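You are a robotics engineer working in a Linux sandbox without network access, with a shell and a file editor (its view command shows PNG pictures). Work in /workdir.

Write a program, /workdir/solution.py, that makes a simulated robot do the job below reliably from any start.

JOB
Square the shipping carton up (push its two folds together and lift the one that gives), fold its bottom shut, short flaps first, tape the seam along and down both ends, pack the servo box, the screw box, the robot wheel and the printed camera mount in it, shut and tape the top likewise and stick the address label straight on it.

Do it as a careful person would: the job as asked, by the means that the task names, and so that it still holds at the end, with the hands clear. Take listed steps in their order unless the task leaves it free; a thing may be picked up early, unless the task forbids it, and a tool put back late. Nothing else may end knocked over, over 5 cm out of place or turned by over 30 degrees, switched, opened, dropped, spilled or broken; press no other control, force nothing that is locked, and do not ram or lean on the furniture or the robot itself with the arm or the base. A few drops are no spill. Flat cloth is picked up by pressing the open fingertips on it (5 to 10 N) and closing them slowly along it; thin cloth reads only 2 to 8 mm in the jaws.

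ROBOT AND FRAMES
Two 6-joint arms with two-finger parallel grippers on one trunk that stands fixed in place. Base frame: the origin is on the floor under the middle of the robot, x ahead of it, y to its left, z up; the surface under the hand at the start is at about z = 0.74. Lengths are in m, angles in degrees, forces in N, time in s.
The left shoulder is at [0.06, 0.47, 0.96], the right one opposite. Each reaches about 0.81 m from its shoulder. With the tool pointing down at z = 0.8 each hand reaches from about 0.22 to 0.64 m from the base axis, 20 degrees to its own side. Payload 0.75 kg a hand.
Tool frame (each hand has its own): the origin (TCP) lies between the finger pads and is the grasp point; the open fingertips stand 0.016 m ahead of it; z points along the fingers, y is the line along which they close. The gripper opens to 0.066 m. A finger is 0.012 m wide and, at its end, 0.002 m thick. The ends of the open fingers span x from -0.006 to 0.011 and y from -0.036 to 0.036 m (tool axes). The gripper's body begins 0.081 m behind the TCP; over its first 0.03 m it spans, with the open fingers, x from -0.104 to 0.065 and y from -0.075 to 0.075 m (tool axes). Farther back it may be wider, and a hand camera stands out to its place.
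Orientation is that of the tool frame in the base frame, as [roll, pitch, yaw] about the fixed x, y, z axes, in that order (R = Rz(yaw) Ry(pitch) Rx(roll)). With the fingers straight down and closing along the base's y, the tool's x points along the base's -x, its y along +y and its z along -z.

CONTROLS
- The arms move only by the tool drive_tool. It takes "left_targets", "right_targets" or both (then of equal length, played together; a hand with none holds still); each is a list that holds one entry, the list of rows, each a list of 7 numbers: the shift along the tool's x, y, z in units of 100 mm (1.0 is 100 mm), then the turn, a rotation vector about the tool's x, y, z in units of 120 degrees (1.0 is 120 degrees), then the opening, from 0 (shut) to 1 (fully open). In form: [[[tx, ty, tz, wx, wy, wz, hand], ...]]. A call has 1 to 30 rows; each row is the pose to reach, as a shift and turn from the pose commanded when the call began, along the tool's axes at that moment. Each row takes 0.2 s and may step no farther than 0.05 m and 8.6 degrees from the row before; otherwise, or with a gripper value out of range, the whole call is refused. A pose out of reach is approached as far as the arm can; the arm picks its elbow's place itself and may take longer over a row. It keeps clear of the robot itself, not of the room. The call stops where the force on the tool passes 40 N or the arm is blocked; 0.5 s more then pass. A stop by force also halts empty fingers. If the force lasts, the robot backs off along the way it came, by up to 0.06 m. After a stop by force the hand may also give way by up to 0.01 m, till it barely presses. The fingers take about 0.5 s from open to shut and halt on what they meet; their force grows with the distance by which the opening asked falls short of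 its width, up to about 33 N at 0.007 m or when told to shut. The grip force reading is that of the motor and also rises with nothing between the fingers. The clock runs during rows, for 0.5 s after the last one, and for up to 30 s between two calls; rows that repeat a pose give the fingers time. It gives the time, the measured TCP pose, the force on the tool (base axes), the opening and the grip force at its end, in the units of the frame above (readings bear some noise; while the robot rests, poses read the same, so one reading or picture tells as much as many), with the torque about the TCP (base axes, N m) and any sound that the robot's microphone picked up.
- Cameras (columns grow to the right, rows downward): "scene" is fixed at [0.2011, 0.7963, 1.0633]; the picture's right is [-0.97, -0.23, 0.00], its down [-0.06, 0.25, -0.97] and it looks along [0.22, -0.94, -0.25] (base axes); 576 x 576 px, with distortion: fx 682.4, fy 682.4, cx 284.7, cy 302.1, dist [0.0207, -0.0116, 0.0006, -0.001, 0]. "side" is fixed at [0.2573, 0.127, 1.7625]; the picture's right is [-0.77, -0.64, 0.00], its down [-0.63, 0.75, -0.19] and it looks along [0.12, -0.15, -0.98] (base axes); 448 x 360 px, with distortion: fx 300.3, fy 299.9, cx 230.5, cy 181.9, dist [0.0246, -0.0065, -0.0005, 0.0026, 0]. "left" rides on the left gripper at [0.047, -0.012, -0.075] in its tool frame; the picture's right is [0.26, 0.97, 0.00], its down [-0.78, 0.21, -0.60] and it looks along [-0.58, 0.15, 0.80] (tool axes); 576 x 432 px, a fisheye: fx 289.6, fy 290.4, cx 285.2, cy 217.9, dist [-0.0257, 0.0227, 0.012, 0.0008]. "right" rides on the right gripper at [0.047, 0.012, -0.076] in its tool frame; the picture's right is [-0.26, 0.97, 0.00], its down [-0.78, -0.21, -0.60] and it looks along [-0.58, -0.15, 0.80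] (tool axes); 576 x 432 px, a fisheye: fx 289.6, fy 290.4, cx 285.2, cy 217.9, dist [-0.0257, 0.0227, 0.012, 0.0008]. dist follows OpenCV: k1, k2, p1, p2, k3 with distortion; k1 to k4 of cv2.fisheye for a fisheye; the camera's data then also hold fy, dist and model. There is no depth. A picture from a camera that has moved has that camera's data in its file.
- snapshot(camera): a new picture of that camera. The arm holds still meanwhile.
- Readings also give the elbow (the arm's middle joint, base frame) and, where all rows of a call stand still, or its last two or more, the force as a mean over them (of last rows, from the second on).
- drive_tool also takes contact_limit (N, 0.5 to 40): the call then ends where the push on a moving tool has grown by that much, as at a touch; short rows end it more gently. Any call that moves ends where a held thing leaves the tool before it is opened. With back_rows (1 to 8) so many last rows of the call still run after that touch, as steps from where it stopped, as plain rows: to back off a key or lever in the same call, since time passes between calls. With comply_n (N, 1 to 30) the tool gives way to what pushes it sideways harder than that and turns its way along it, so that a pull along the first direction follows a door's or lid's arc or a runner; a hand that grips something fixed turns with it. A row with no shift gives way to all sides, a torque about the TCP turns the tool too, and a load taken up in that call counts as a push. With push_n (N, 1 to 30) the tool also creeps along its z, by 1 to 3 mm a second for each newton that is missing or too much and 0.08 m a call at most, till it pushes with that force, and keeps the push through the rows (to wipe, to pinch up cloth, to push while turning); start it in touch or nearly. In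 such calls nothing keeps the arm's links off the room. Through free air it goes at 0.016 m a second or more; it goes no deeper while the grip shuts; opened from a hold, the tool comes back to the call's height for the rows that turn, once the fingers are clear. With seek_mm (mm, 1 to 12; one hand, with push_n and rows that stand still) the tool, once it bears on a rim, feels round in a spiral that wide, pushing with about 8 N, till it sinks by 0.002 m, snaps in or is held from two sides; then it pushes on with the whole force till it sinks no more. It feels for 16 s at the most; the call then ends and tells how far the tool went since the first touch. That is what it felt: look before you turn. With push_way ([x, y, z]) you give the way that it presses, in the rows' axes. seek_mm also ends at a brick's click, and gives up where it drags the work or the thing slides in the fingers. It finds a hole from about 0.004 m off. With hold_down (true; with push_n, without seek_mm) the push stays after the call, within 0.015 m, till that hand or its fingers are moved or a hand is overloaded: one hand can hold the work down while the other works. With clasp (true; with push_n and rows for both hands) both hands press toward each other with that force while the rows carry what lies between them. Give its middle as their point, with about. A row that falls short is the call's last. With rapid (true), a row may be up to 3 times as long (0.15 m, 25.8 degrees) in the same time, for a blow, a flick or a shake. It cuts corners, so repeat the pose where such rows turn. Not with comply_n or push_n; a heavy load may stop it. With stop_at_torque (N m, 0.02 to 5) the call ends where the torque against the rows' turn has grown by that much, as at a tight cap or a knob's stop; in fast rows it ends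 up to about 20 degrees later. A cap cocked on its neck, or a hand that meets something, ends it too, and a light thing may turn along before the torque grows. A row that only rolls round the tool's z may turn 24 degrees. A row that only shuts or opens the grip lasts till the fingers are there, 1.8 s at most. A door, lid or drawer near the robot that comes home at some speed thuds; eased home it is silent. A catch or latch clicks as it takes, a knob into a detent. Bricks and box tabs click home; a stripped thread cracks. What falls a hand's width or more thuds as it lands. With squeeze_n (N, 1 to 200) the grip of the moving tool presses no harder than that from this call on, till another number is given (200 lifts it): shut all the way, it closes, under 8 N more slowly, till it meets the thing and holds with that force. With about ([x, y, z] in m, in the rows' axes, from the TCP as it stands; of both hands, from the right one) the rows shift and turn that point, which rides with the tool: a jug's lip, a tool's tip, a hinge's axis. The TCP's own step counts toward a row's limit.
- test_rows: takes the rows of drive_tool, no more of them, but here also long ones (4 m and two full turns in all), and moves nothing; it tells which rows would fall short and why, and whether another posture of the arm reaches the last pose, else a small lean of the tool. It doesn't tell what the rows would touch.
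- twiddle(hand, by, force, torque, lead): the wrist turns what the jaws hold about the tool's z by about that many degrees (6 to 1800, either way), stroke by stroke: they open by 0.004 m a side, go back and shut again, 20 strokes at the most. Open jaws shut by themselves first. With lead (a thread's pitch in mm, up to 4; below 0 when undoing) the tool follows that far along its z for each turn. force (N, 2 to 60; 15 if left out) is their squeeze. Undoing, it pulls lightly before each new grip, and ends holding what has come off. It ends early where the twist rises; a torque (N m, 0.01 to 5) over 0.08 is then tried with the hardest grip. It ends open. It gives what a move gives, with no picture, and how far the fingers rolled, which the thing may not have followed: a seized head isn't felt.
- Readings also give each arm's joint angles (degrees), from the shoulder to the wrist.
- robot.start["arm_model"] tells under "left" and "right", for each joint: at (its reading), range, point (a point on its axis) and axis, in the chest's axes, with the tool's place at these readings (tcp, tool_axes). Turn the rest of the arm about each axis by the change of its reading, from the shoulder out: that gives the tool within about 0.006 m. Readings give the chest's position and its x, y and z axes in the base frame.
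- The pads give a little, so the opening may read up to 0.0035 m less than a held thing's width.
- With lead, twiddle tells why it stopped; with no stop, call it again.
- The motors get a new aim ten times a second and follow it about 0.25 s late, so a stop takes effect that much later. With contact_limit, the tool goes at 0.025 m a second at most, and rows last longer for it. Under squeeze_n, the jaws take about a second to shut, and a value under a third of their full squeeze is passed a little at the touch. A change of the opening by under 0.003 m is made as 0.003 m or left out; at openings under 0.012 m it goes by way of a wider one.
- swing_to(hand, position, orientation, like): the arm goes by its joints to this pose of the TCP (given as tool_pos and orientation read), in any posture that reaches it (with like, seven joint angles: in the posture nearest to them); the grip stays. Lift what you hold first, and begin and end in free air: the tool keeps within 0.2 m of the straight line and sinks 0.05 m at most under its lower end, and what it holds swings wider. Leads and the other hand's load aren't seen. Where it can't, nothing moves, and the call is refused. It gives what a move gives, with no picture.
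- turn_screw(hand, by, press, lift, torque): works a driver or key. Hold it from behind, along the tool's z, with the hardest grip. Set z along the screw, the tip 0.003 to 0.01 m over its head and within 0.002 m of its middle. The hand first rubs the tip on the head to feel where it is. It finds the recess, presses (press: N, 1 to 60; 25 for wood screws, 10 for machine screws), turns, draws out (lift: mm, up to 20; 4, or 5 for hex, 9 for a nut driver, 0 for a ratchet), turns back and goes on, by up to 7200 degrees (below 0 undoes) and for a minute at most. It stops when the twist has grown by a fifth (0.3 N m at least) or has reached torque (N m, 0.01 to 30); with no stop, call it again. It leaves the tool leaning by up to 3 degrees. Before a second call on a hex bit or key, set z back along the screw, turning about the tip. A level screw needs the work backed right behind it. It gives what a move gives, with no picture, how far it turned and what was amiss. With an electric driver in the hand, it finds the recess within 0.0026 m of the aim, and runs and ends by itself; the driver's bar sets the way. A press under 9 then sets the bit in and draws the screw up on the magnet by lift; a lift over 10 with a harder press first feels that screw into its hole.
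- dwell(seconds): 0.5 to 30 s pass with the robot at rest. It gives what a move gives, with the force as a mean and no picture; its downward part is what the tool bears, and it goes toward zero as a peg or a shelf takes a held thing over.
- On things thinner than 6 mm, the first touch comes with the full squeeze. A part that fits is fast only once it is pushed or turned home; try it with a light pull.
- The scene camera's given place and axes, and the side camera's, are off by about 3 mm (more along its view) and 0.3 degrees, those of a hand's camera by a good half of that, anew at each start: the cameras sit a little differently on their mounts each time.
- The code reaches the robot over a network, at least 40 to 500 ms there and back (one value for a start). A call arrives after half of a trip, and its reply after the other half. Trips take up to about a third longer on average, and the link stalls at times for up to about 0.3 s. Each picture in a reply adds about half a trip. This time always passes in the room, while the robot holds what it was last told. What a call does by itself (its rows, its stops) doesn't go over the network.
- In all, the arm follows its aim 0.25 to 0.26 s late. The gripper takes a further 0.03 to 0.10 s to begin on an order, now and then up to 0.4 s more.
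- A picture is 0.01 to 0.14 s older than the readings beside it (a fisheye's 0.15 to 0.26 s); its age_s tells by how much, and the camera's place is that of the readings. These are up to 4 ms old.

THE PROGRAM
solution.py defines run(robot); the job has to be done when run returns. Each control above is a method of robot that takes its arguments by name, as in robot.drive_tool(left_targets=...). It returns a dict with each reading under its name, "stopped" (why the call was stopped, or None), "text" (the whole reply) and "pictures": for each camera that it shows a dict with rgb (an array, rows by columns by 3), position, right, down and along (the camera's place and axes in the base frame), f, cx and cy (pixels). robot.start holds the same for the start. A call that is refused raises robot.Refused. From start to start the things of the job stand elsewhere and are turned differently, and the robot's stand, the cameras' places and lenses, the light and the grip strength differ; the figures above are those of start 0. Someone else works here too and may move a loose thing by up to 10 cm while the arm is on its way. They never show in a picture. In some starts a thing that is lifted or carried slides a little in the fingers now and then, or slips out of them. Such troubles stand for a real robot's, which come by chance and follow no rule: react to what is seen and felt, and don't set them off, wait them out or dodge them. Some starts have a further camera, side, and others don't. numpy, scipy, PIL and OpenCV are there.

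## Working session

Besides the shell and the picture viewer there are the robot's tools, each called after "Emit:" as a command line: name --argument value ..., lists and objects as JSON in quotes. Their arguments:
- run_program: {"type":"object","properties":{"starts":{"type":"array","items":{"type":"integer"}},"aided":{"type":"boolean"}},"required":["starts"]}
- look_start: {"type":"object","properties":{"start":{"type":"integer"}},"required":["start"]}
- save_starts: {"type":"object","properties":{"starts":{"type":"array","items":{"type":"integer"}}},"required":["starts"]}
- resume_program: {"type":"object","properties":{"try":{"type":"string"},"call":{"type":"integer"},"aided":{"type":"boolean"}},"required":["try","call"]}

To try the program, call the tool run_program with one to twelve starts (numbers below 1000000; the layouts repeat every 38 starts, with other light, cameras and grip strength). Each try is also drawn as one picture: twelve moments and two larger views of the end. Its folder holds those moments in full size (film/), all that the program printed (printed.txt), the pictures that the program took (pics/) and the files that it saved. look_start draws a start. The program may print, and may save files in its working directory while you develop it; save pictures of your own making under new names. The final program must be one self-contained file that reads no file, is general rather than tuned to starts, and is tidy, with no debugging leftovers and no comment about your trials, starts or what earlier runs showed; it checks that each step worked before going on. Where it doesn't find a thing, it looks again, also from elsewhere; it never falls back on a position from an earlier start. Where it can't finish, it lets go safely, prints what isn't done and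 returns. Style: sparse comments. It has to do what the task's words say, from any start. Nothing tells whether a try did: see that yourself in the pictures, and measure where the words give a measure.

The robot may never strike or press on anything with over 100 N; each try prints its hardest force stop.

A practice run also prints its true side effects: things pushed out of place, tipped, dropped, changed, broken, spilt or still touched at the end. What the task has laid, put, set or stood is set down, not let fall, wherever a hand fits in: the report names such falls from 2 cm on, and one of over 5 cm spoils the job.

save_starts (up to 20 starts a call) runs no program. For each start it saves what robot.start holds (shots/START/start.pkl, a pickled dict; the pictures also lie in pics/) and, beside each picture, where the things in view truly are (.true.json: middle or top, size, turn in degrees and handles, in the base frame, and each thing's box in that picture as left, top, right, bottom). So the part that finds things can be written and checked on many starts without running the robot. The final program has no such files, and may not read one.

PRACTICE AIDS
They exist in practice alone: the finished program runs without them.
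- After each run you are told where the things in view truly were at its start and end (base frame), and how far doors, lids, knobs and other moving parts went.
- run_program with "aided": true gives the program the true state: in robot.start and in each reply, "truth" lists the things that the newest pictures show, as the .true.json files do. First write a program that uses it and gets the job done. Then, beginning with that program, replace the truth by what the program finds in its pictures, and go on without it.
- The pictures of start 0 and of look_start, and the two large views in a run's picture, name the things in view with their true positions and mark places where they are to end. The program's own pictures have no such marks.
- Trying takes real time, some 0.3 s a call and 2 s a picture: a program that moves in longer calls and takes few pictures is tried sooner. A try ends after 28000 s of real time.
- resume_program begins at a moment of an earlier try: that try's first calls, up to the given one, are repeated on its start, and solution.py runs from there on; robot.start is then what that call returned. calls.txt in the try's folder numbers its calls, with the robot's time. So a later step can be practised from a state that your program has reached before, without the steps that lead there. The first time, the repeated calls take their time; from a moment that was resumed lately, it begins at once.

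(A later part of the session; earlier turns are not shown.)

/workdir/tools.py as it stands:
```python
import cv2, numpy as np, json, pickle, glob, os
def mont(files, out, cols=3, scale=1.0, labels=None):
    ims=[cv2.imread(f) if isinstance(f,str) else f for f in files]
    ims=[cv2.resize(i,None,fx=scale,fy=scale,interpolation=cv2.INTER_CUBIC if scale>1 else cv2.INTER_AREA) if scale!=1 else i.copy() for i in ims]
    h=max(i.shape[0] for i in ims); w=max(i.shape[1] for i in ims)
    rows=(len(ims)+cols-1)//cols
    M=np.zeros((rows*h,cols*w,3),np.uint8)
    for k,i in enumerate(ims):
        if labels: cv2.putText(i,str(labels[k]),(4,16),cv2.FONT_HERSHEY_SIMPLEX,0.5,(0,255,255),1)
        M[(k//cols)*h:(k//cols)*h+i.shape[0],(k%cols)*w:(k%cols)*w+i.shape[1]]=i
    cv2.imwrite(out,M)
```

```bash
cd /workdir; cat > tab.py <<'EOF'
from tools import *
names=set()
for i in range(38):
    T={}
    for f in glob.glob(f'shots/{i}/pics/*.true.json'):
        for t in json.load(open(f))['things']:
            T[t['name']]=t; names.add(t['name'])
    s=pickle.load(open(f'shots/{i}/start.pkl','rb'))
    c=T.get('shipping carton',{})
    def g(n):
        t=T.get(n)
        return '%.2f %5.2f %4d'%(t['centre'][0],t['centre'][1],t.get('yaw',0)) if t else '   --          '
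    ins=T.get('shipping carton inside')
    print('%2d'%i,g('shipping carton'),c.get('size'),c.get('foot_top_z',[0])[0],'|L',g('address label'),'|',g('servo box'),'|',g('screw box'),'|',g('robot wheel'),'|',g('printed camera mount'), len(s['pictures']), s['left_tool_pos'][:2])
print(names)
EOF
python3 tab.py; cat shots/1/pics/000_side.true.json | python3 -c "
import json,sys
for t in json.load(sys.stdin)['things']: print(t)"
```

```text
 0 0.43 -0.12 -117 [0.21, 0.101, 0.004] 0.74 |L 0.56  0.12  -64 | 0.29  0.13  -13 | 0.41  0.29  156 | 0.39  0.15   16 | 0.40  0.06   89 4 [0.3255, 0.1376]
 1 0.39 -0.04  -77 [0.21, 0.101, 0.004] 0.74 |L 0.59  0.25  -87 | 0.32  0.18 -115 | 0.41  0.18  -37 | 0.42  0.29   68 | 0.33  0.30   37 4 [0.3862, 0.2984]
 2 0.47 -0.22 -112 [0.21, 0.101, 0.004] 0.74 |L 0.53  0.04  -96 | 0.32  0.04 -155 | 0.33  0.22  131 | 0.42  0.04  156 | 0.42  0.13  142 4 [0.347, 0.0552]
 3    --           None 0 |L 0.50  0.29  -86 | 0.30  0.06 -160 | 0.32  0.29  -98 | 0.37  0.18  -68 | 0.44  0.08   93 4 [0.2636, 0.1189]
 4 0.43  0.00  -92 [0.21, 0.101, 0.004] 0.74 |L 0.56  0.26 -121 | 0.34  0.17    2 | 0.38  0.35   37 | 0.44  0.26  -33 | 0.29  0.36 -155 4 [0.4447, 0.3613]
 5 0.35 -0.10  -63 [0.21, 0.101, 0.004] 0.74 |L 0.51  0.22 -106 | 0.30  0.08  -64 | 0.35  0.17   28 | 0.35  0.27  -15 | 0.50  0.01  105 4 [0.3674, 0.198]
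 6 0.46 -0.09  -97 [0.21, 0.101, 0.004] 0.74 |L 0.62  0.15  -77 | 0.33  0.13  110 | 0.42  0.09 -174 | 0.50  0.19   94 | 0.44  0.31   21 4 [0.3272, 0.1327]
 7 0.40 -0.15  -68 [0.21, 0.101, 0.004] 0.74 |L 0.56  0.13  -65 | 0.30  0.04  161 | 0.40  0.14  -20 | 0.41  0.03   21 | 0.56  0.01  -36 4 [0.3375, 0.1033]
 8 0.52 -0.25 -123 [0.21, 0.101, 0.004] 0.74 |L 0.59  0.03  -85 | 0.33 -0.12 -140 | 0.42  0.07 -179 | 0.44 -0.04 -170 | 0.47  0.16 -177 4 [0.345, 0.071]
 9 0.41 -0.14 -111 [0.21, 0.101, 0.004] 0.74 |L 0.56  0.13 -106 | 0.33  0.26 -133 | 0.31  0.12   95 | 0.44  0.05 -105 | 0.45  0.18  -19 4 [0.3144, 0.1616]
10 0.41 -0.23  -90 [0.21, 0.101, 0.004] 0.74 |L 0.54  0.00  -90 | 0.32  0.17   62 | 0.42  0.06  -65 | 0.29  0.07  -43 | 0.49  0.11 -165 4 [0.2829, 0.0537]
11 0.40 -0.09  -68 [0.21, 0.101, 0.004] 0.74 |L 0.58  0.10  -98 | 0.33  0.10  -75 | 0.51  0.15   91 | 0.50  0.28  -98 | 0.43  0.20 -119 4 [0.3669, 0.1995]
12 0.42 -0.16  -90 [0.21, 0.101, 0.004] 0.74 |L 0.57  0.05  -91 | 0.35  0.07  174 | 0.35 -0.01  -94 | 0.47  0.08  -90 | 0.56  0.15   26 4 [0.3333, 0.1164]
13    --           None 0 |L 0.59  0.05  -90 | 0.34  0.16  112 | 0.36 -0.12 -132 | 0.49  0.04  176 | 0.49  0.20   42 4 [0.3373, 0.1029]
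14 0.38 -0.06 -115 [0.21, 0.101, 0.004] 0.74 |L 0.50  0.21  -90 | 0.30  0.13   -3 | 0.38  0.19   91 | 0.34  0.30  148 | 0.42  0.35   35 4 [0.3204, 0.2685]
15 0.41 -0.12  -66 [0.21, 0.101, 0.004] 0.74 |L 0.58  0.15 -109 | 0.34  0.09  -45 | 0.43  0.18   -2 | 0.46  0.08 -142 | 0.55  0.28   28 4 [0.3297, 0.1268]
16 0.39 -0.17 -108 [0.21, 0.101, 0.004] 0.74 |L 0.56  0.12  -79 | 0.35  0.04  -29 | 0.28  0.28  -75 | 0.52 -0.03   78 | 0.39  0.21 -172 4 [0.3309, 0.1216]
17 0.40 -0.25  -68 [0.21, 0.101, 0.004] 0.74 |L 0.62  0.03 -106 | 0.46  0.08 -160 | 0.34  0.14    8 | 0.36  0.03  130 | 0.45  0.17   88 4 [0.3459, 0.0662]
18 0.44 -0.20 -106 [0.21, 0.101, 0.004] 0.74 |L 0.45  0.04  -94 | 0.29 -0.02 -115 | 0.32  0.24  -59 | 0.45  0.19  167 | 0.28  0.16  -17 4 [0.3316, 0.12]
19 0.38 -0.15  -71 [0.21, 0.101, 0.004] 0.74 |L 0.58  0.08  -73 | 0.35  0.28  -16 | 0.46  0.26   38 | 0.39  0.10 -160 | 0.30  0.06  -16 4 [0.2676, 0.1089]
20 0.42 -0.19  -77 [0.21, 0.101, 0.004] 0.74 |L 0.60  0.02  -78 | 0.46 -0.00   11 | 0.35  0.07   76 | 0.43  0.20   63 | 0.32  0.17   75 4 [0.2847, 0.0408]
21 0.46 -0.20  -91 [0.21, 0.101, 0.004] 0.74 |L 0.54  0.05  -90 | 0.36 -0.00  -91 | 0.40  0.21  101 | 0.38  0.10  -41 | 0.33  0.19  163 4 [0.336, 0.107]
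22 0.47 -0.17  -90 [0.21, 0.101, 0.004] 0.74 |L 0.59  0.05  -90 | 0.33 -0.02 -132 | 0.32  0.12  117 | 0.45  0.20  171 | 0.51  0.01 -125 4 [0.3355, 0.1075]
23 0.41 -0.06  -85 [0.21, 0.101, 0.004] 0.74 |L 0.60  0.20 -120 | 0.31  0.12  -74 | 0.32  0.37  169 | 0.47  0.16 -154 | 0.41  0.32 -152 4 [0.3131, 0.1645]
24    --           None 0 |L 0.45 -0.03  -76 | 0.33 -0.04   38 | 0.33  0.07  -88 | 0.44  0.12  111 | 0.37  0.19 -122 4 [0.2849, 0.0431]
25 0.42 -0.05  -69 [0.21, 0.101, 0.004] 0.74 |L 0.63  0.16 -100 | 0.37  0.15  -55 | 0.34  0.32   20 | 0.47  0.19  117 | 0.52  0.28  -62 4 [0.3109, 0.1685]
26    --           None 0 |L 0.64  0.10  -90 | 0.53  0.05  -53 | 0.55  0.25 -133 | 0.41  0.25  141 | 0.45  0.04  105 4 [0.3325, 0.1193]
27 0.40 -0.15 -106 [0.21, 0.101, 0.004] 0.74 |L 0.56  0.07  -73 | 0.31  0.08 -131 | 0.30  0.18  -77 | 0.45  0.09  -56 | 0.39  0.18  148 4 [0.2792, 0.0752]
28 0.49 -0.22  -81 [0.21, 0.101, 0.004] 0.74 |L 0.56  0.07  -63 | 0.35  0.21  108 | 0.47  0.23 -164 | 0.51 -0.06 -104 | 0.41 -0.01  -66 4 [0.342, 0.0835]
29    --           None 0 |L 0.59  0.09 -108 | 0.34  0.00  -65 | 0.34  0.17  -71 | 0.47  0.05  -75 | 0.53  0.23   23 4 [0.3376, 0.1019]
30 0.41 -0.23  -90 [0.21, 0.101, 0.004] 0.74 |L 0.54  0.00  -90 | 0.30  0.08 -162 | 0.34  0.17 -160 | 0.48  0.14 -137 | 0.40  0.02 -103 4 [0.3388, 0.0976]
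31 0.45 -0.12  -67 [0.21, 0.101, 0.004] 0.74 |L 0.57  0.13 -102 | 0.33  0.11   75 | 0.40  0.20  163 | 0.45  0.08  174 | 0.51  0.26   42 4 [0.3774, 0.1779]
32 0.35 -0.19  -81 [0.21, 0.101, 0.004] 0.74 |L 0.51  0.11 -107 | 0.38  0.27  132 | 0.40  0.17 -105 | 0.33 -0.02 -102 | 0.30  0.17 -136 4 [0.3365, 0.1058]
33 0.41 -0.17 -105 [0.21, 0.101, 0.004] 0.74 |L 0.56  0.16 -129 | 0.30  0.01   66 | 0.27  0.10  -92 | 0.43  0.03  -73 | 0.34  0.20  101 4 [0.3425, 0.0823]
34 0.45 -0.08  -82 [0.21, 0.101, 0.004] 0.74 |L 0.55  0.14 -110 | 0.52  0.27   38 | 0.32  0.12  132 | 0.45  0.12  175 | 0.41  0.20  147 4 [0.3239, 0.1396]
35 0.38 -0.15 -100 [0.21, 0.101, 0.004] 0.74 |L 0.59  0.08  -71 | 0.29  0.07   -8 | 0.28  0.29  -15 | 0.40  0.07  -34 | 0.44  0.24  135 4 [0.3262, 0.1348]
36 0.41 -0.23  -90 [0.21, 0.101, 0.004] 0.74 |L 0.54  0.00  -90 | 0.43  0.16  158 | 0.29  0.16 -179 | 0.58 -0.14  -29 | 0.39 -0.05 -104 4 [0.2875, 0.0192]
37 0.36 -0.12   -5 [0.21, 0.101, 0.004] 0.74 |L 0.55  0.12  -73 | 0.38  0.26  -72 | 0.45  0.08 -142 | 0.32  0.14  136 | 0.49  0.27  -96 4 [0.321, 0.1473]
{'shipping carton left wall', 'shipping carton right bottom flap', 'shipping carton back bottom flap', 'shipping carton front top flap', 'address label', 'label feeder', 'robot wheel', 'servo box', 'shipping carton right wall', 'shipping carton back top flap', 'shipping carton front bottom flap', 'shipping carton inside', 'screw box', 'shipping carton left top flap', 'red tape gun', 'shipping carton left bottom flap', 'printed camera mount', 'leaflet', 'shipping carton back wall', 'shipping carton'}
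{'name': 'shipping carton', 'centre': [0.392, -0.043, 0.742], 'size': [0.21, 0.101, 0.004], 'yaw': -77.0, 'tilt': 0, 'foot_top_z': [0.74, 0.743]}
{'name': 'servo box', 'centre': [0.318, 0.176, 0.754], 'size': [0.068, 0.046, 0.028], 'yaw': -115.0, 'tilt': 0, 'foot_top_z': [0.74, 0.768], 'box': [179, 228, 206, 248]}
{'name': 'shipping carton inside', 'top': [0.349, -0.053, 0.818], 'size': [0.198, 0.138], 'yaw': -77.0}
{'name': 'screw box', 'centre': [0.414, 0.184, 0.756], 'size': [0.056, 0.04, 0.032], 'yaw': -37.0, 'tilt': 0, 'foot_top_z': [0.74, 0.772], 'box': [170, 195, 192, 219]}
{'name': 'robot wheel', 'centre': [0.418, 0.288, 0.751], 'size': [0.053, 0.053, 0.022], 'yaw': 68.0, 'tilt': 0, 'foot_top_z': [0.74, 0.762], 'box': [136, 207, 157, 226]}
{'name': 'printed camera mount', 'centre': [0.33, 0.297, 0.757], 'size': [0.048, 0.036, 0.035], 'yaw': 37.0, 'tilt': 0, 'foot_top_z': [0.74, 0.775], 'box': [141, 236, 162, 256]}
{'name': 'address label', 'centre': [0.592, 0.253, 0.815], 'size': [0.076, 0.114, 0.0], 'yaw': -87.0, 'tilt': 0, 'foot_top_z': [0.814, 0.816], 'box': [120, 129, 157, 174]}
{'name': 'shipping carton left bottom flap', 'centre': [0.303, -0.032, 0.748], 'handles': [[0.279, -0.062, 0.749]], 'moves': 'turns', 'axis': [0.22, -0.97, 0.03], 'pivot': [0.34, -0.024, 0.748], 'now': 0.0, 'shut_open': [90.0, 0.0], 'box': [235, 203, 291, 247]}
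{'name': 'shipping carton front bottom flap', 'centre': [0.305, -0.062, 0.742], 'handles': [[0.269, -0.036, 0.742]], 'moves': 'turns', 'axis': [-0.22, 0.98, 0.0], 'pivot': [0.343, -0.054, 0.742], 'now': 0.0, 'shut_open': [90.0, 0.0], 'box': [248, 207, 293, 248]}
{'name': 'shipping carton left wall', 'centre': [0.385, -0.013, 0.748], 'moves': 'turns', 'axis': [-0.98, -0.22, 0.0], 'pivot': [0.402, -0.086, 0.749], 'now': 2.0, 'shut_open': [90.0, 0.0], 'box': [219, 172, 271, 224]}
{'name': 'shipping carton back bottom flap', 'centre': [0.339, -0.208, 0.751], 'handles': [[0.317, -0.248, 0.751]], 'moves': 'turns', 'axis': [0.22, -0.98, 0.0], 'pivot': [0.376, -0.2, 0.751], 'now': 0.0, 'shut_open': [90.0, 0.0], 'box': [285, 193, 335, 222]}
{'name': 'shipping carton back wall', 'centre': [0.425, -0.189, 0.751], 'moves': 'turns', 'axis': [-0.98, -0.22, 0.0], 'pivot': [0.448, -0.291, 0.749], 'now': 178.0, 'shut_open': [90.0, 0.0], 'box': [262, 138, 336, 192]}
{'name': 'shipping carton right bottom flap', 'centre': [0.349, -0.237, 0.744], 'handles': [[0.315, -0.22, 0.744]], 'moves': 'turns', 'axis': [-0.22, 0.97, -0.03], 'pivot': [0.386, -0.229, 0.744], 'now': -0.0, 'shut_open': [90.0, 0.0]}
{'name': 'shipping carton left top flap', 'centre': [0.468, 0.005, 0.748], 'handles': [[0.497, 0.012, 0.748]], 'moves': 'turns', 'axis': [-0.22, 0.97, -0.03], 'pivot': [0.431, -0.003, 0.748], 'now': 0.0, 'shut_open': [90.0, 0.0], 'box': [207, 151, 262, 196]}
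{'name': 'shipping carton front top flap', 'centre': [0.479, -0.023, 0.742], 'handles': [[0.508, -0.016, 0.742]], 'moves': 'turns', 'axis': [0.22, -0.98, 0.0], 'pivot': [0.441, -0.031, 0.742], 'now': 0.0, 'shut_open': [90.0, 0.0], 'box': [207, 150, 263, 194]}
{'name': 'shipping carton back top flap', 'centre': [0.512, -0.169, 0.751], 'handles': [[0.541, -0.163, 0.751]], 'moves': 'turns', 'axis': [-0.22, 0.98, 0.0], 'pivot': [0.475, -0.178, 0.751], 'now': 0.0, 'shut_open': [90.0, 0.0], 'box': [250, 118, 322, 170]}
```

```bash
cd /workdir; python3 - <<'EOF'
from tools import *
seen={}
for i in range(38):
    for f in glob.glob(f'shots/{i}/pics/*.true.json'):
        for t in json.load(open(f))['things']:
            if t['name'] in('red tape gun','label feeder','leaflet','shipping carton right wall'):
                if (i,t['name']) not in seen:
                    seen[i,t['name']]=1
                    print(i,{k:v for k,v in t.items() if k!='box'})
EOF
python3 -c "
from tools import *
mont([f'shots/{i}/pics/000_side.png' for i in range(26,38)],'v/b.png',4,1.0,range(26,38))
"
```

```text
2 {'name': 'label feeder', 'centre': [0.553, 0.041, 0.777], 'size': [0.12, 0.118, 0.075], 'yaw': -96.0, 'tilt': 0, 'foot_top_z': [0.74, 0.815]}
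3 {'name': 'shipping carton right wall', 'centre': [0.398, -0.268, 0.744], 'moves': 'turns', 'axis': [-0.94, 0.33, 0.0], 'pivot': [0.423, -0.197, 0.743], 'now': 2.0, 'shut_open': [90.0, 0.0]}
4 {'name': 'label feeder', 'centre': [0.587, 0.25, 0.777], 'size': [0.12, 0.118, 0.075], 'yaw': -121.0, 'tilt': 0, 'foot_top_z': [0.74, 0.815]}
4 {'name': 'shipping carton right wall', 'centre': [0.424, -0.176, 0.744], 'moves': 'turns', 'axis': [-1.0, 0.03, 0.0], 'pivot': [0.427, -0.101, 0.743], 'now': 2.0, 'shut_open': [90.0, 0.0]}
5 {'name': 'label feeder', 'centre': [0.536, 0.212, 0.777], 'size': [0.12, 0.118, 0.075], 'yaw': -106.0, 'tilt': 0, 'foot_top_z': [0.74, 0.815]}
7 {'name': 'label feeder', 'centre': [0.582, 0.142, 0.777], 'size': [0.12, 0.118, 0.075], 'yaw': -65.0, 'tilt': 0, 'foot_top_z': [0.74, 0.815]}
10 {'name': 'shipping carton right wall', 'centre': [0.415, -0.405, 0.744], 'moves': 'turns', 'axis': [-1.0, 0.0, 0.0], 'pivot': [0.415, -0.33, 0.743], 'now': 2.0, 'shut_open': [90.0, 0.0]}
11 {'name': 'shipping carton right wall', 'centre': [0.469, -0.253, 0.744], 'moves': 'turns', 'axis': [-0.93, -0.37, 0.0], 'pivot': [0.442, -0.183, 0.743], 'now': 2.0, 'shut_open': [90.0, 0.0]}
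12 {'name': 'label feeder', 'centre': [0.592, 0.05, 0.777], 'size': [0.12, 0.118, 0.075], 'yaw': -91.0, 'tilt': 0, 'foot_top_z': [0.74, 0.815]}
13 {'name': 'shipping carton right wall', 'centre': [0.512, -0.354, 0.744], 'moves': 'turns', 'axis': [-0.98, 0.2, 0.0], 'pivot': [0.527, -0.281, 0.743], 'now': 2.0, 'shut_open': [90.0, 0.0]}
14 {'name': 'shipping carton right wall', 'centre': [0.304, -0.219, 0.744], 'moves': 'turns', 'axis': [-0.91, 0.42, 0.0], 'pivot': [0.336, -0.15, 0.743], 'now': 2.0, 'shut_open': [90.0, 0.0]}
15 {'name': 'shipping carton right wall', 'centre': [0.485, -0.282, 0.744], 'moves': 'turns', 'axis': [-0.92, -0.4, 0.0], 'pivot': [0.454, -0.213, 0.743], 'now': 2.0, 'shut_open': [90.0, 0.0]}
16 {'name': 'label feeder', 'centre': [0.589, 0.12, 0.777], 'size': [0.12, 0.118, 0.075], 'yaw': -79.0, 'tilt': 0, 'foot_top_z': [0.74, 0.815]}
17 {'name': 'shipping carton right wall', 'centre': [0.462, -0.418, 0.744], 'moves': 'turns', 'axis': [-0.93, -0.37, 0.0], 'pivot': [0.434, -0.348, 0.743], 'now': 2.0, 'shut_open': [90.0, 0.0]}
18 {'name': 'label feeder', 'centre': [0.471, 0.041, 0.777], 'size': [0.12, 0.118, 0.075], 'yaw': -94.0, 'tilt': 0, 'foot_top_z': [0.74, 0.815]}
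19 {'name': 'shipping carton right wall', 'centre': [0.438, -0.319, 0.744], 'moves': 'turns', 'axis': [-0.94, -0.33, 0.0], 'pivot': [0.413, -0.248, 0.743], 'now': 2.0, 'shut_open': [90.0, 0.0]}
20 {'name': 'shipping carton right wall', 'centre': [0.463, -0.368, 0.744], 'moves': 'turns', 'axis': [-0.97, -0.23, 0.0], 'pivot': [0.445, -0.295, 0.743], 'now': 2.0, 'shut_open': [90.0, 0.0]}
21 {'name': 'shipping carton right wall', 'centre': [0.453, -0.376, 0.744], 'moves': 'turns', 'axis': [-1.0, 0.01, 0.0], 'pivot': [0.453, -0.301, 0.743], 'now': 2.0, 'shut_open': [90.0, 0.0]}
22 {'name': 'label feeder', 'centre': [0.616, 0.05, 0.777], 'size': [0.12, 0.118, 0.075], 'yaw': -90.0, 'tilt': 0, 'foot_top_z': [0.74, 0.815]}
23 {'name': 'shipping carton right wall', 'centre': [0.43, -0.24, 0.744], 'moves': 'turns', 'axis': [-1.0, -0.09, 0.0], 'pivot': [0.424, -0.165, 0.743], 'now': 2.0, 'shut_open': [90.0, 0.0]}
24 {'name': 'label feeder', 'centre': [0.472, -0.026, 0.777], 'size': [0.12, 0.118, 0.075], 'yaw': -76.0, 'tilt': 0, 'foot_top_z': [0.74, 0.815]}
24 {'name': 'leaflet', 'centre': [0.768, -0.236, 0.873], 'size': [0.42, 0.193, 0.265], 'yaw': -84.0, 'tilt': 0, 'foot_top_z': [0.74, 1.005]}
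25 {'name': 'shipping carton right wall', 'centre': [0.482, -0.221, 0.744], 'moves': 'turns', 'axis': [-0.93, -0.36, 0.0], 'pivot': [0.454, -0.151, 0.743], 'now': 2.0, 'shut_open': [90.0, 0.0]}
26 {'name': 'shipping carton right wall', 'centre': [0.515, -0.305, 0.744], 'moves': 'turns', 'axis': [-1.0, 0.0, 0.0], 'pivot': [0.515, -0.23, 0.743], 'now': 2.0, 'shut_open': [90.0, 0.0]}
27 {'name': 'label feeder', 'centre': [0.582, 0.077, 0.777], 'size': [0.12, 0.118, 0.075], 'yaw': -73.0, 'tilt': 0, 'foot_top_z': [0.74, 0.815]}
28 {'name': 'label feeder', 'centre': [0.581, 0.084, 0.777], 'size': [0.12, 0.118, 0.075], 'yaw': -63.0, 'tilt': 0, 'foot_top_z': [0.74, 0.815]}
29 {'name': 'label feeder', 'centre': [0.616, 0.085, 0.777], 'size': [0.12, 0.118, 0.075], 'yaw': -108.0, 'tilt': 0, 'foot_top_z': [0.74, 0.815]}
29 {'name': 'shipping carton right wall', 'centre': [0.508, -0.31, 0.744], 'moves': 'turns', 'axis': [-1.0, 0.09, 0.0], 'pivot': [0.515, -0.235, 0.743], 'now': 2.0, 'shut_open': [90.0, 0.0]}
30 {'name': 'label feeder', 'centre': [0.566, 0.0, 0.777], 'size': [0.12, 0.118, 0.075], 'yaw': -90.0, 'tilt': 0, 'foot_top_z': [0.74, 0.815]}
30 {'name': 'shipping carton right wall', 'centre': [0.415, -0.405, 0.744], 'moves': 'turns', 'axis': [-1.0, 0.0, 0.0], 'pivot': [0.415, -0.33, 0.743], 'now': 2.0, 'shut_open': [90.0, 0.0]}
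31 {'name': 'label feeder', 'centre': [0.599, 0.126, 0.777], 'size': [0.12, 0.118, 0.075], 'yaw': -102.0, 'tilt': 0, 'foot_top_z': [0.74, 0.815]}
32 {'name': 'label feeder', 'centre': [0.534, 0.1, 0.777], 'size': [0.12, 0.118, 0.075], 'yaw': -107.0, 'tilt': 0, 'foot_top_z': [0.74, 0.815]}
33 {'name': 'label feeder', 'centre': [0.582, 0.14, 0.777], 'size': [0.12, 0.118, 0.075], 'yaw': -129.0, 'tilt': 0, 'foot_top_z': [0.74, 0.815]}
34 {'name': 'label feeder', 'centre': [0.573, 0.133, 0.777], 'size': [0.12, 0.118, 0.075], 'yaw': -110.0, 'tilt': 0, 'foot_top_z': [0.74, 0.815]}
37 {'name': 'red tape gun', 'centre': [0.429, -0.371, 0.769], 'size': [0.307, 0.125, 0.058], 'yaw': 10.0, 'tilt': 0, 'foot_top_z': [0.74, 0.798], 'handles': [[0.34, -0.404, 0.769]]}
```

View /workdir/v/b.png

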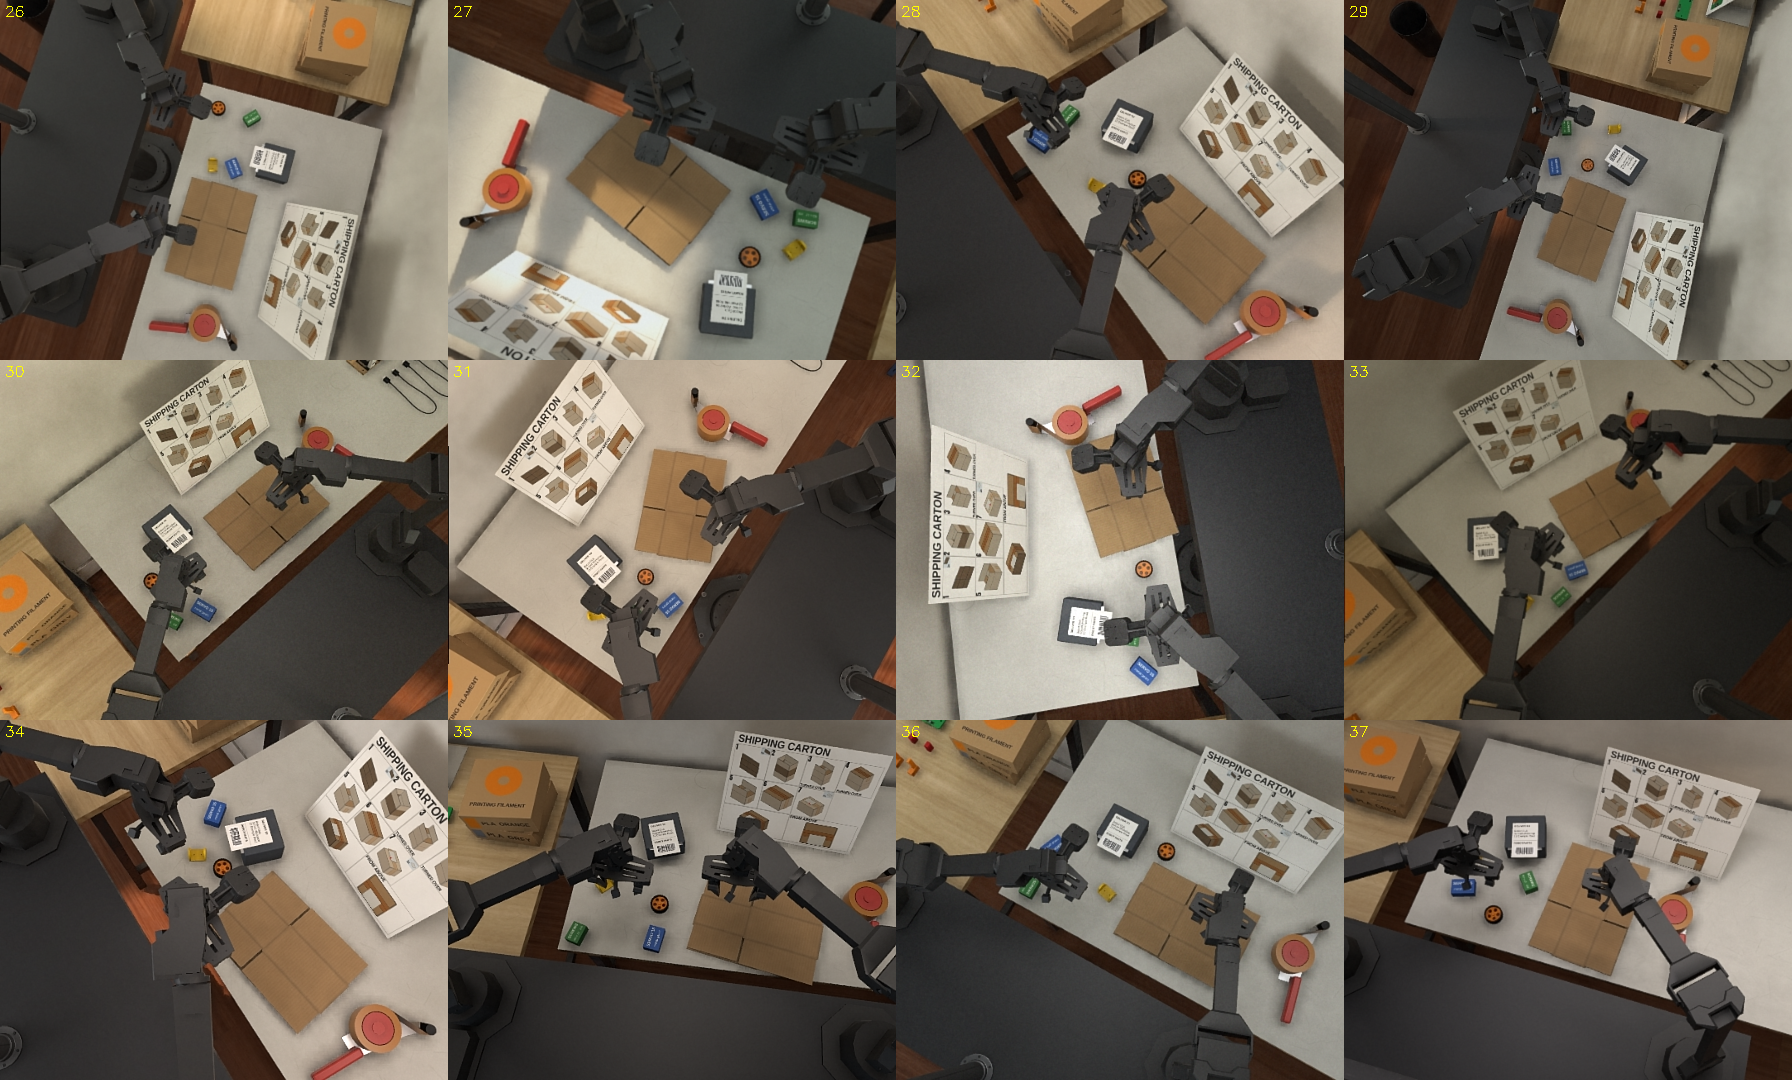

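```bash
cd /workdir
cat > solution.py <<'EOF'
import numpy as np, time, cv2
from scipy.spatial.transform import Rotation as Rot

def rpy(o): return Rot.from_euler('xyz', o, degrees=True).as_matrix()

def run(robot):
    s = robot.start
    print([k for k in dir(robot) if not k.startswith('_')])
    print(list(s.keys()))
    t=time.time()
    r = robot.drive_tool(right_targets=[[[0,0,0,0,0,0,1]]*2])
    print(time.time()-t, r['text'], list(r.keys()), list(r['pictures'].keys()))
    t=time.time()
    r = robot.drive_tool(right_targets=[[[-0.1*k,-0.1*k,0,0,0.03*k,0,1] for k in range(1,11)]])
    print(time.time()-t, r['text'], list(r['pictures'].keys()))
    t=time.time()
    r = robot.snapshot(camera='right')
    print(time.time()-t, r['text'], list(r['pictures'].keys()))
    r = robot.test_rows(right_targets=[[[-1*k,-0.1*k,0,0,0.03*k,0,1] for k in range(1,5)]])
    print(r)
    r = robot.swing_to(hand='right', position=[0.4,-0.5,0.9], orientation=[180,0,180])
    print(time.time()-t, r['text'], list(r['pictures'].keys()))
    r = robot.snapshot(camera='right')
    print(r.get('truth'))
    r = robot.dwell(seconds=1)
    print(r['text'], r.get('truth'))
EOF
```

```text
(no output)
```

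Emit:
run_program --starts '[1]' --aided true

```text
start 1: the program ran to its end; ended at 8 s after 7 calls; force stops 0; side effects: none; picture: runs/003_start1/film.png
truly, at the start (base frame, m): shipping carton middle [0.392, -0.043, 0.742], turned -77.0 degrees; servo box middle [0.318, 0.176, 0.754], turned -115.0 degrees; shipping carton inside top [0.349, -0.053, 0.818], turned -77.0 degrees; screw box middle [0.414, 0.184, 0.756], turned -37.0 degrees; robot wheel middle [0.418, 0.288, 0.751], turned 68.0 degrees; printed camera mount middle [0.33, 0.297, 0.757], turned 37.0 degrees; address label middle [0.592, 0.253, 0.815], turned -87.0 degrees; shipping carton left bottom flap middle [0.303, -0.032, 0.748], turned to 0.0 degrees (shut 90.0, open 0.0); shipping carton front bottom flap middle [0.305, -0.062, 0.742], turned to 0.0 degrees (shut 90.0, open 0.0); shipping carton left wall middle [0.385, -0.013, 0.748], turned to 2.0 degrees (shut 90.0, open 0.0); shipping carton back bottom flap middle [0.339, -0.208, 0.751], turned to 0.0 degrees (shut 90.0, open 0.0); shipping carton back wall middle [0.425, -0.189, 0.751], turned to 178.0 degrees (shut 90.0, open 0.0); shipping carton right bottom flap middle [0.349, -0.237, 0.744], turned to -0.0 degrees (shut 90.0, open 0.0); shipping carton left top flap middle [0.468, 0.005, 0.748], turned to 0.0 degrees (shut 90.0, open 0.0); shipping carton front top flap middle [0.479, -0.023, 0.742], turned to 0.0 degrees (shut 90.0, open 0.0); shipping carton back top flap middle [0.512, -0.169, 0.751], turned to 0.0 degrees (shut 90.0, open 0.0)
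truly, at the end (base frame, m): shipping carton middle [0.392, -0.043, 0.742], turned -77.0 degrees; servo box middle [0.318, 0.176, 0.754], turned -115.0 degrees; shipping carton inside top [0.349, -0.053, 0.818], turned -77.0 degrees; screw box middle [0.414, 0.184, 0.756], turned -37.0 degrees; robot wheel middle [0.418, 0.288, 0.751], turned 68.0 degrees; printed camera mount middle [0.33, 0.297, 0.757], turned 37.0 degrees; address label middle [0.592, 0.253, 0.815], turned -87.0 degrees; red tape gun middle [0.498, -0.405, 0.769], turned -5.0 degrees; shipping carton right bottom flap middle [0.349, -0.237, 0.744], turned to -0.0 degrees (shut 90.0, open 0.0); shipping carton right wall middle [0.432, -0.218, 0.744], turned to 2.0 degrees (shut 90.0, open 0.0); shipping carton back bottom flap middle [0.339, -0.208, 0.751], turned to 0.0 degrees (shut 90.0, open 0.0); shipping carton back wall middle [0.425, -0.189, 0.751], turned to 178.0 degrees (shut 90.0, open 0.0); label feeder middle [0.618, 0.255, 0.777], turned -87.0 degrees; motor lead middle [0.434, -0.83, 0.743]; shipping carton back top flap middle [0.512, -0.169, 0.751], turned to 0.0 degrees (shut 90.0, open 0.0); shipping carton left top flap middle [0.468, 0.005, 0.748], turned to 0.0 degrees (shut 90.0, open 0.0)
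truly, parts that move: shipping carton left bottom flap turns from 90 (shut) to 0 (open) degrees: 0 at the start, 0 to 0 on the way, 0 at the end; shipping carton front bottom flap turns from 90 (shut) to 0 (open) degrees: 0 at the start, 0 to 0 on the way, 0 at the end; shipping carton left wall turns from 90 (shut) to 0 (open) degrees: 2 at the start, 2 to 2 on the way, 2 at the end; shipping carton back bottom flap turns from 90 (shut) to 0 (open) degrees: 0 at the start, 0 to 0 on the way, 0 at the end; shipping carton back wall turns from 90 (shut) to 0 (open) degrees: 178 at the start, 178 to 178 on the way, 178 at the end; shipping carton right bottom flap turns from 90 (shut) to 0 (open) degrees: -0 at the start, -0 to -0 on the way, -0 at the end; shipping carton left top flap turns from 90 (shut) to 0 (open) degrees: 0 at the start, 0 to 0 on the way, 0 at the end; shipping carton front top flap turns from 90 (shut) to 0 (open) degrees: 0 at the start, 0 to 0 on the way, 0 at the end
ame': 'shipping carton inside', 'top': [0.349, -0.053, 0.818], 'size': [0.198, 0.138], 'yaw': -77.0}, {'name': 'screw box', 'centre': [0.414, 0.184, 0.756], 'size': [0.056, 0.04, 0.032], 'yaw': -37.0, 'tilt': 0, 'foot_top_z': [0.74, 0.772]}, {'name': 'robot wheel', 'centre': [0.418, 0.288, 0.751], 'size': [0.053, 0.053, 0.022], 'yaw': 68.0, 'tilt': 0, 'foot_top_z': [0.74, 0.762]}, {'name': 'printed camera mount', 'centre': [0.33, 0.297, 0.757], 'size': [0.048, 0.036, 0.035], 'yaw': 37.0, 'tilt': 0, 'foot_top_z': [0.74, 0.775]}, {'name': 'address label', 'centre': [0.592, 0.253, 0.815], 'size': [0.076, 0.114, 0.0], 'yaw': -87.0, 'tilt': 0, 'foot_top_z': [0.814, 0.816]}, {'name': 'red tape gun', 'centre': [0.498, -0.405, 0.769], 'size': [0.307, 0.125, 0.058], 'yaw': -5.0, 'tilt': 0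, 'foot_top_z': [0.74, 0.798], 'handles': [[0.403, -0.415, 0.769]]}, {'name': 'shipping carton right bottom flap', 'centre': [0.349, -0.237, 0.744], 'handles': [[0.315, -0.22, 0.744]], 'moves': 'turns', 'axis': [-0.22, 0.97, -0.03], 'pivot': [0.386, -0.229, 0.744], 'now': -0.0, 'shut_open': [90.0, 0.0]}, {'name': 'shipping carton right wall', 'centre': [0.432, -0.218, 0.744], 'moves': 'turns', 'axis': [-0.98, -0.22, 0.0], 'pivot': [0.415, -0.145, 0.743], 'now': 2.0, 'shut_open': [90.0, 0.0]}, {'name': 'shipping carton back bottom flap', 'centre': [0.339, -0.208, 0.751], 'handles': [[0.317, -0.248, 0.751]], 'moves': 'turns', 'axis': [0.22, -0.98, 0.0], 'pivot': [0.376, -0.2, 0.751], 'now': 0.0, 'shut_open': [90.0, 0.0]}, {'name': 'shipping carton back wall', 'centre': [0.425, -0.189, 0.751], 'moves': 'turns', 'axis': [-0.98, -0.22, 0.0], 'pivot': [0.448, -0.291, 0.749], 'now': 178.0, 'shut_open': [90.0, 0.0]}, {'name': 'label feeder', 'centre': [0.618, 0.255, 0.777], 'size': [0.12, 0.118, 0.075], 'yaw': -87.0, 'tilt': 0, 'foot_top_z': [0.74, 0.815]}, {'name': 'motor lead', 'centre': [0.434, -0.83, 0.743], 'corners': [[0.354, -0.809, 0.742], [0.353, -0.852, 0.742], [0.537, -0.855, 0.746], [0.537, -0.805, 0.746]], 'top_z': 0.746}, {'name': 'shipping carton back top flap', 'centre': [0.512, -0.169, 0.751], 'handles': [[0.541, -0.163, 0.751]], 'moves': 'turns', 'axis': [-0.22, 0.98, 0.0], 'pivot': [0.475, -0.178, 0.751], 'now': 0.0, 'shut_open': [90.0, 0.0]}, {'name': 'shipping carton left top flap', 'centre': [0.468, 0.005, 0.748], 'handles': [[0.497, 0.012, 0.748]], 'moves': 'turns', 'axis': [-0.22, 0.97, -0.03], 'pivot': [0.431, -0.003, 0.748], 'now': 0.0, 'shut_open': [90.0, 0.0]}]
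```

```bash
cd /workdir; ls -R runs/003_start1; cat runs/003_start1/calls.txt; cut -c1-400 runs/003_start1/printed.txt | grep -v -E "^(left|chest)"
```

```text
runs/003_start1:
calls.txt
film
film.png
pics
printed.txt
solution.py

runs/003_start1/film:
00_0s.png
01_0s.png
02_0s.png
03_6s.png
04_6s.png
05_6s.png
06_6s.png
07_6s.png
08_6s.png
09_8s.png
10_8s.png
11_8s.png

runs/003_start1/pics:
000_left.json
000_left.png
000_right.json
000_right.png
000_scene.json
000_scene.png
000_side.json
000_side.png
003_right.json
003_right.png
007_right.json
007_right.png
1 1.0 s drive_tool
2 3.5 s drive_tool
3 3.6 s snapshot
4 3.8 s test_rows
5 6.2 s swing_to
6 6.3 s snapshot
7 8.0 s dwell
['Refused', 'start']
['stopped', 'text', 'time_s', 'left_tool_pos', 'left_orientation', 'left_ft_force', 'left_ft_torque', 'left_finger_gap', 'left_gripper_force', 'left_joint angles', 'left_elbow', 'right_tool_pos', 'right_orientation', 'right_ft_force', 'right_ft_torque', 'right_finger_gap', 'right_gripper_force', 'right_joint angles', 'right_elbow', 'chest position', 'chest axes', 'truth', 'pictures', 'arm_model']
0.7431566715240479 time_s: 1.0
right_tool_pos: [0.3366, -0.1002, 1.0159]
right_orientation: [-179.3, -0.8, -179.7]
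right_ft_force: [-2.9, -2.6, -2.4]
right_mean force: [-2.32, -3.0, -2.23]
right_ft_torque: [0.11, -0.18, 0.02]
right_finger_gap: 0.066
right_gripper_force: 0.1
right_joint angles: [53.1, 21.5, 0.0, 68.8, 0.3, 90.7, 52.7]
right_elbow: [0.1589, -0.338, 1.217]
right joints allow a turn about the tool's z of: [120.0, -220.0]
1.6494848728179932 time_s: 3.5
right_tool_pos: [0.4209, -0.1843, 1.0168]
right_orientation: [-179.6, -30.9, 179.8]
right_ft_force: [-10.8, -6.2, -3.4]
right_ft_torque: [0.0, -0.18, -0.07]
right_finger_gap: 0.066
right_gripper_force: 0.0
right_joint angles: [31.7, 43.4, 0.0, 36.8, 19.1, 125.4, 39.4]
right_elbow: [0.2722, -0.339, 1.1369]
right hand out of reach, approached as far as the arm can: row 9 (row 9: joint 5 at its end (1 is at the shoulder); short by 0.008 m and 2.0 degrees)
right joints allow a turn about the tool's z of: [130.0, -210.0]
1.0422325134277344 taken ['right']
{'stopped': None, 'text': 'right hand would fall short: row 1, 2, 3, 4 (row 1: joint 5 at its end (1 is at the shoulder); short by 0.095 m and 3.0 degrees; no clear posture reaches the last pose from here)', 'right hand would fall short': 'row 1, 2, 3, 4 (row 1: joint 5 at its end (1 is at the shoulder); short by 0.095 m and 3.0 degrees; no clear posture reaches the last pose from here)', 'truth':
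3.0715367794036865 time_s: 6.2
right_tool_pos: [0.3981, -0.4982, 0.8919]
right_orientation: [179.7, -1.4, 179.8]
right_ft_force: [9.8, 0.2, -1.8]
right_ft_torque: [0.08, 0.12, -0.06]
right_finger_gap: 0.066
right_gripper_force: 0.1
right_joint angles: [-4.8, 6.0, 0.0, 116.3, 0.2, 59.1, -4.8]
right_elbow: [0.1501, -0.4781, 1.252]
[{'name': 'shipping carton', 'centre': [0.392, -0.043, 0.742], 'size': [0.21, 0.101, 0.004], 'yaw': -77.0, 'tilt': 0, 'foot_top_z': [0.74, 0.743]}, {'name': 'servo box', 'centre': [0.318, 0.176, 0.754], 'size': [0.068, 0.046, 0.028], 'yaw': -115.0, 'tilt': 0, 'foot_top_z': [0.74, 0.768]}, {'name': 'shipping carton inside', 'top': [0.349, -0.053, 0.818], 'size': [0.198, 0.138], 'yaw': -77.0}, {'nam
time_s: 8.0
right_tool_pos: [0.3977, -0.4983, 0.8917]
right_orientation: [179.7, -1.4, 179.8]
right_ft_force: [8.1, -1.2, -2.3]
right_mean force: [8.29, -0.54, -1.63]
right_ft_torque: [0.06, 0.18, -0.1]
right_finger_gap: 0.066
right_gripper_force: 0.1
right_joint angles: [-4.8, 6.0, 0.0, 116.4, 0.2, 59.0, -4.8]
right_elbow: [0.1501, -0.4781, 1.252]
```

View /workdir/runs/003_start1/film.png

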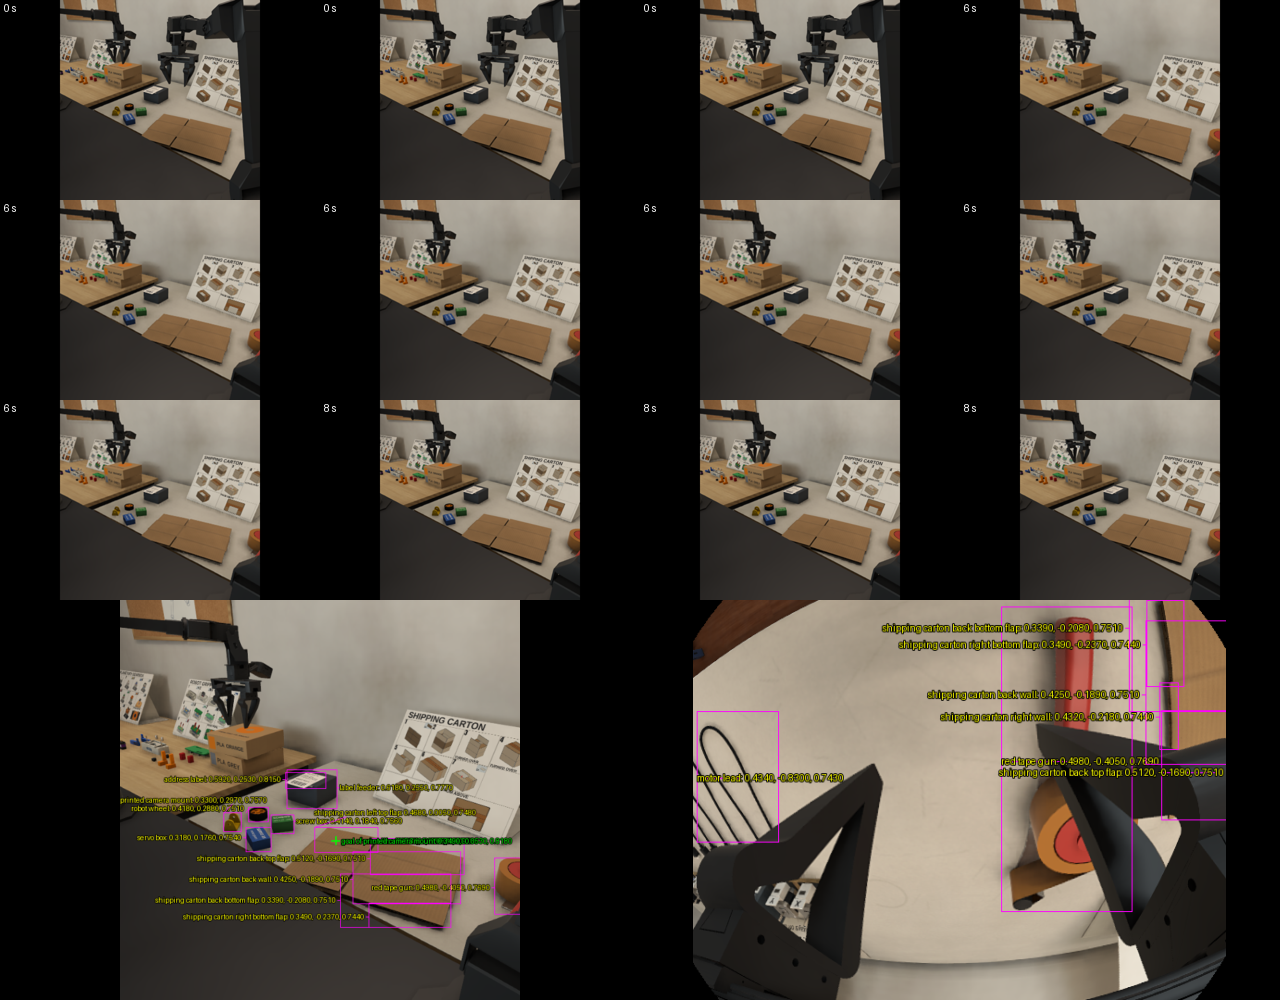

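```bash
cd /workdir; python3 -c "
from tools import *
mont(['runs/003_start1/pics/003_right.png','runs/003_start1/pics/007_right.png'],'v/a.png',2,1.6)
print(cv2.imread('runs/003_start1/film/11_8s.png').shape)
"; sed -n 1,25p runs/003_start1/printed.txt | cut -c1-200
```

```text
(400, 640, 3)
['Refused', 'start']
['stopped', 'text', 'time_s', 'left_tool_pos', 'left_orientation', 'left_ft_force', 'left_ft_torque', 'left_finger_gap', 'left_gripper_force', 'left_joint angles', 'left_elbow', 'right_tool_pos', 'rig
0.7431566715240479 time_s: 1.0
left_tool_pos: [0.3862, 0.2985, 1.0287]
left_orientation: [179.5, -0.8, 179.9]
left_ft_force: [2.3, -0.9, 1.2]
left_mean force: [1.96, -0.69, 1.11]
left_ft_torque: [0.01, 0.12, -0.01]
left_finger_gap: 0.066
left_gripper_force: 0.0
left_joint angles: [27.8, 2.6, 0.0, 92.8, 0.0, 85.5, 27.6]
left_elbow: [0.1248, 0.4358, 1.257]
right_tool_pos: [0.3366, -0.1002, 1.0159]
right_orientation: [-179.3, -0.8, -179.7]
right_ft_force: [-2.9, -2.6, -2.4]
right_mean force: [-2.32, -3.0, -2.23]
right_ft_torque: [0.11, -0.18, 0.02]
right_finger_gap: 0.066
right_gripper_force: 0.1
right_joint angles: [53.1, 21.5, 0.0, 68.8, 0.3, 90.7, 52.7]
right_elbow: [0.1589, -0.338, 1.217]
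right joints allow a turn about the tool's z of: [120.0, -220.0]
chest position: [-0.0, -0.0, 0.9601]
chest axes: [[1.0, 0.0, 0.0], [0.0, 1.0, 0.0], [0.0, 0.0, 1.0]] ['stopped', 'text', 'time_s', 'left_tool_pos', 'left_orientation', 'left_ft_force', 'left_mean force', 'left_ft_torque', 'left_finger_ga
1.6494848728179932 time_s: 3.5
```

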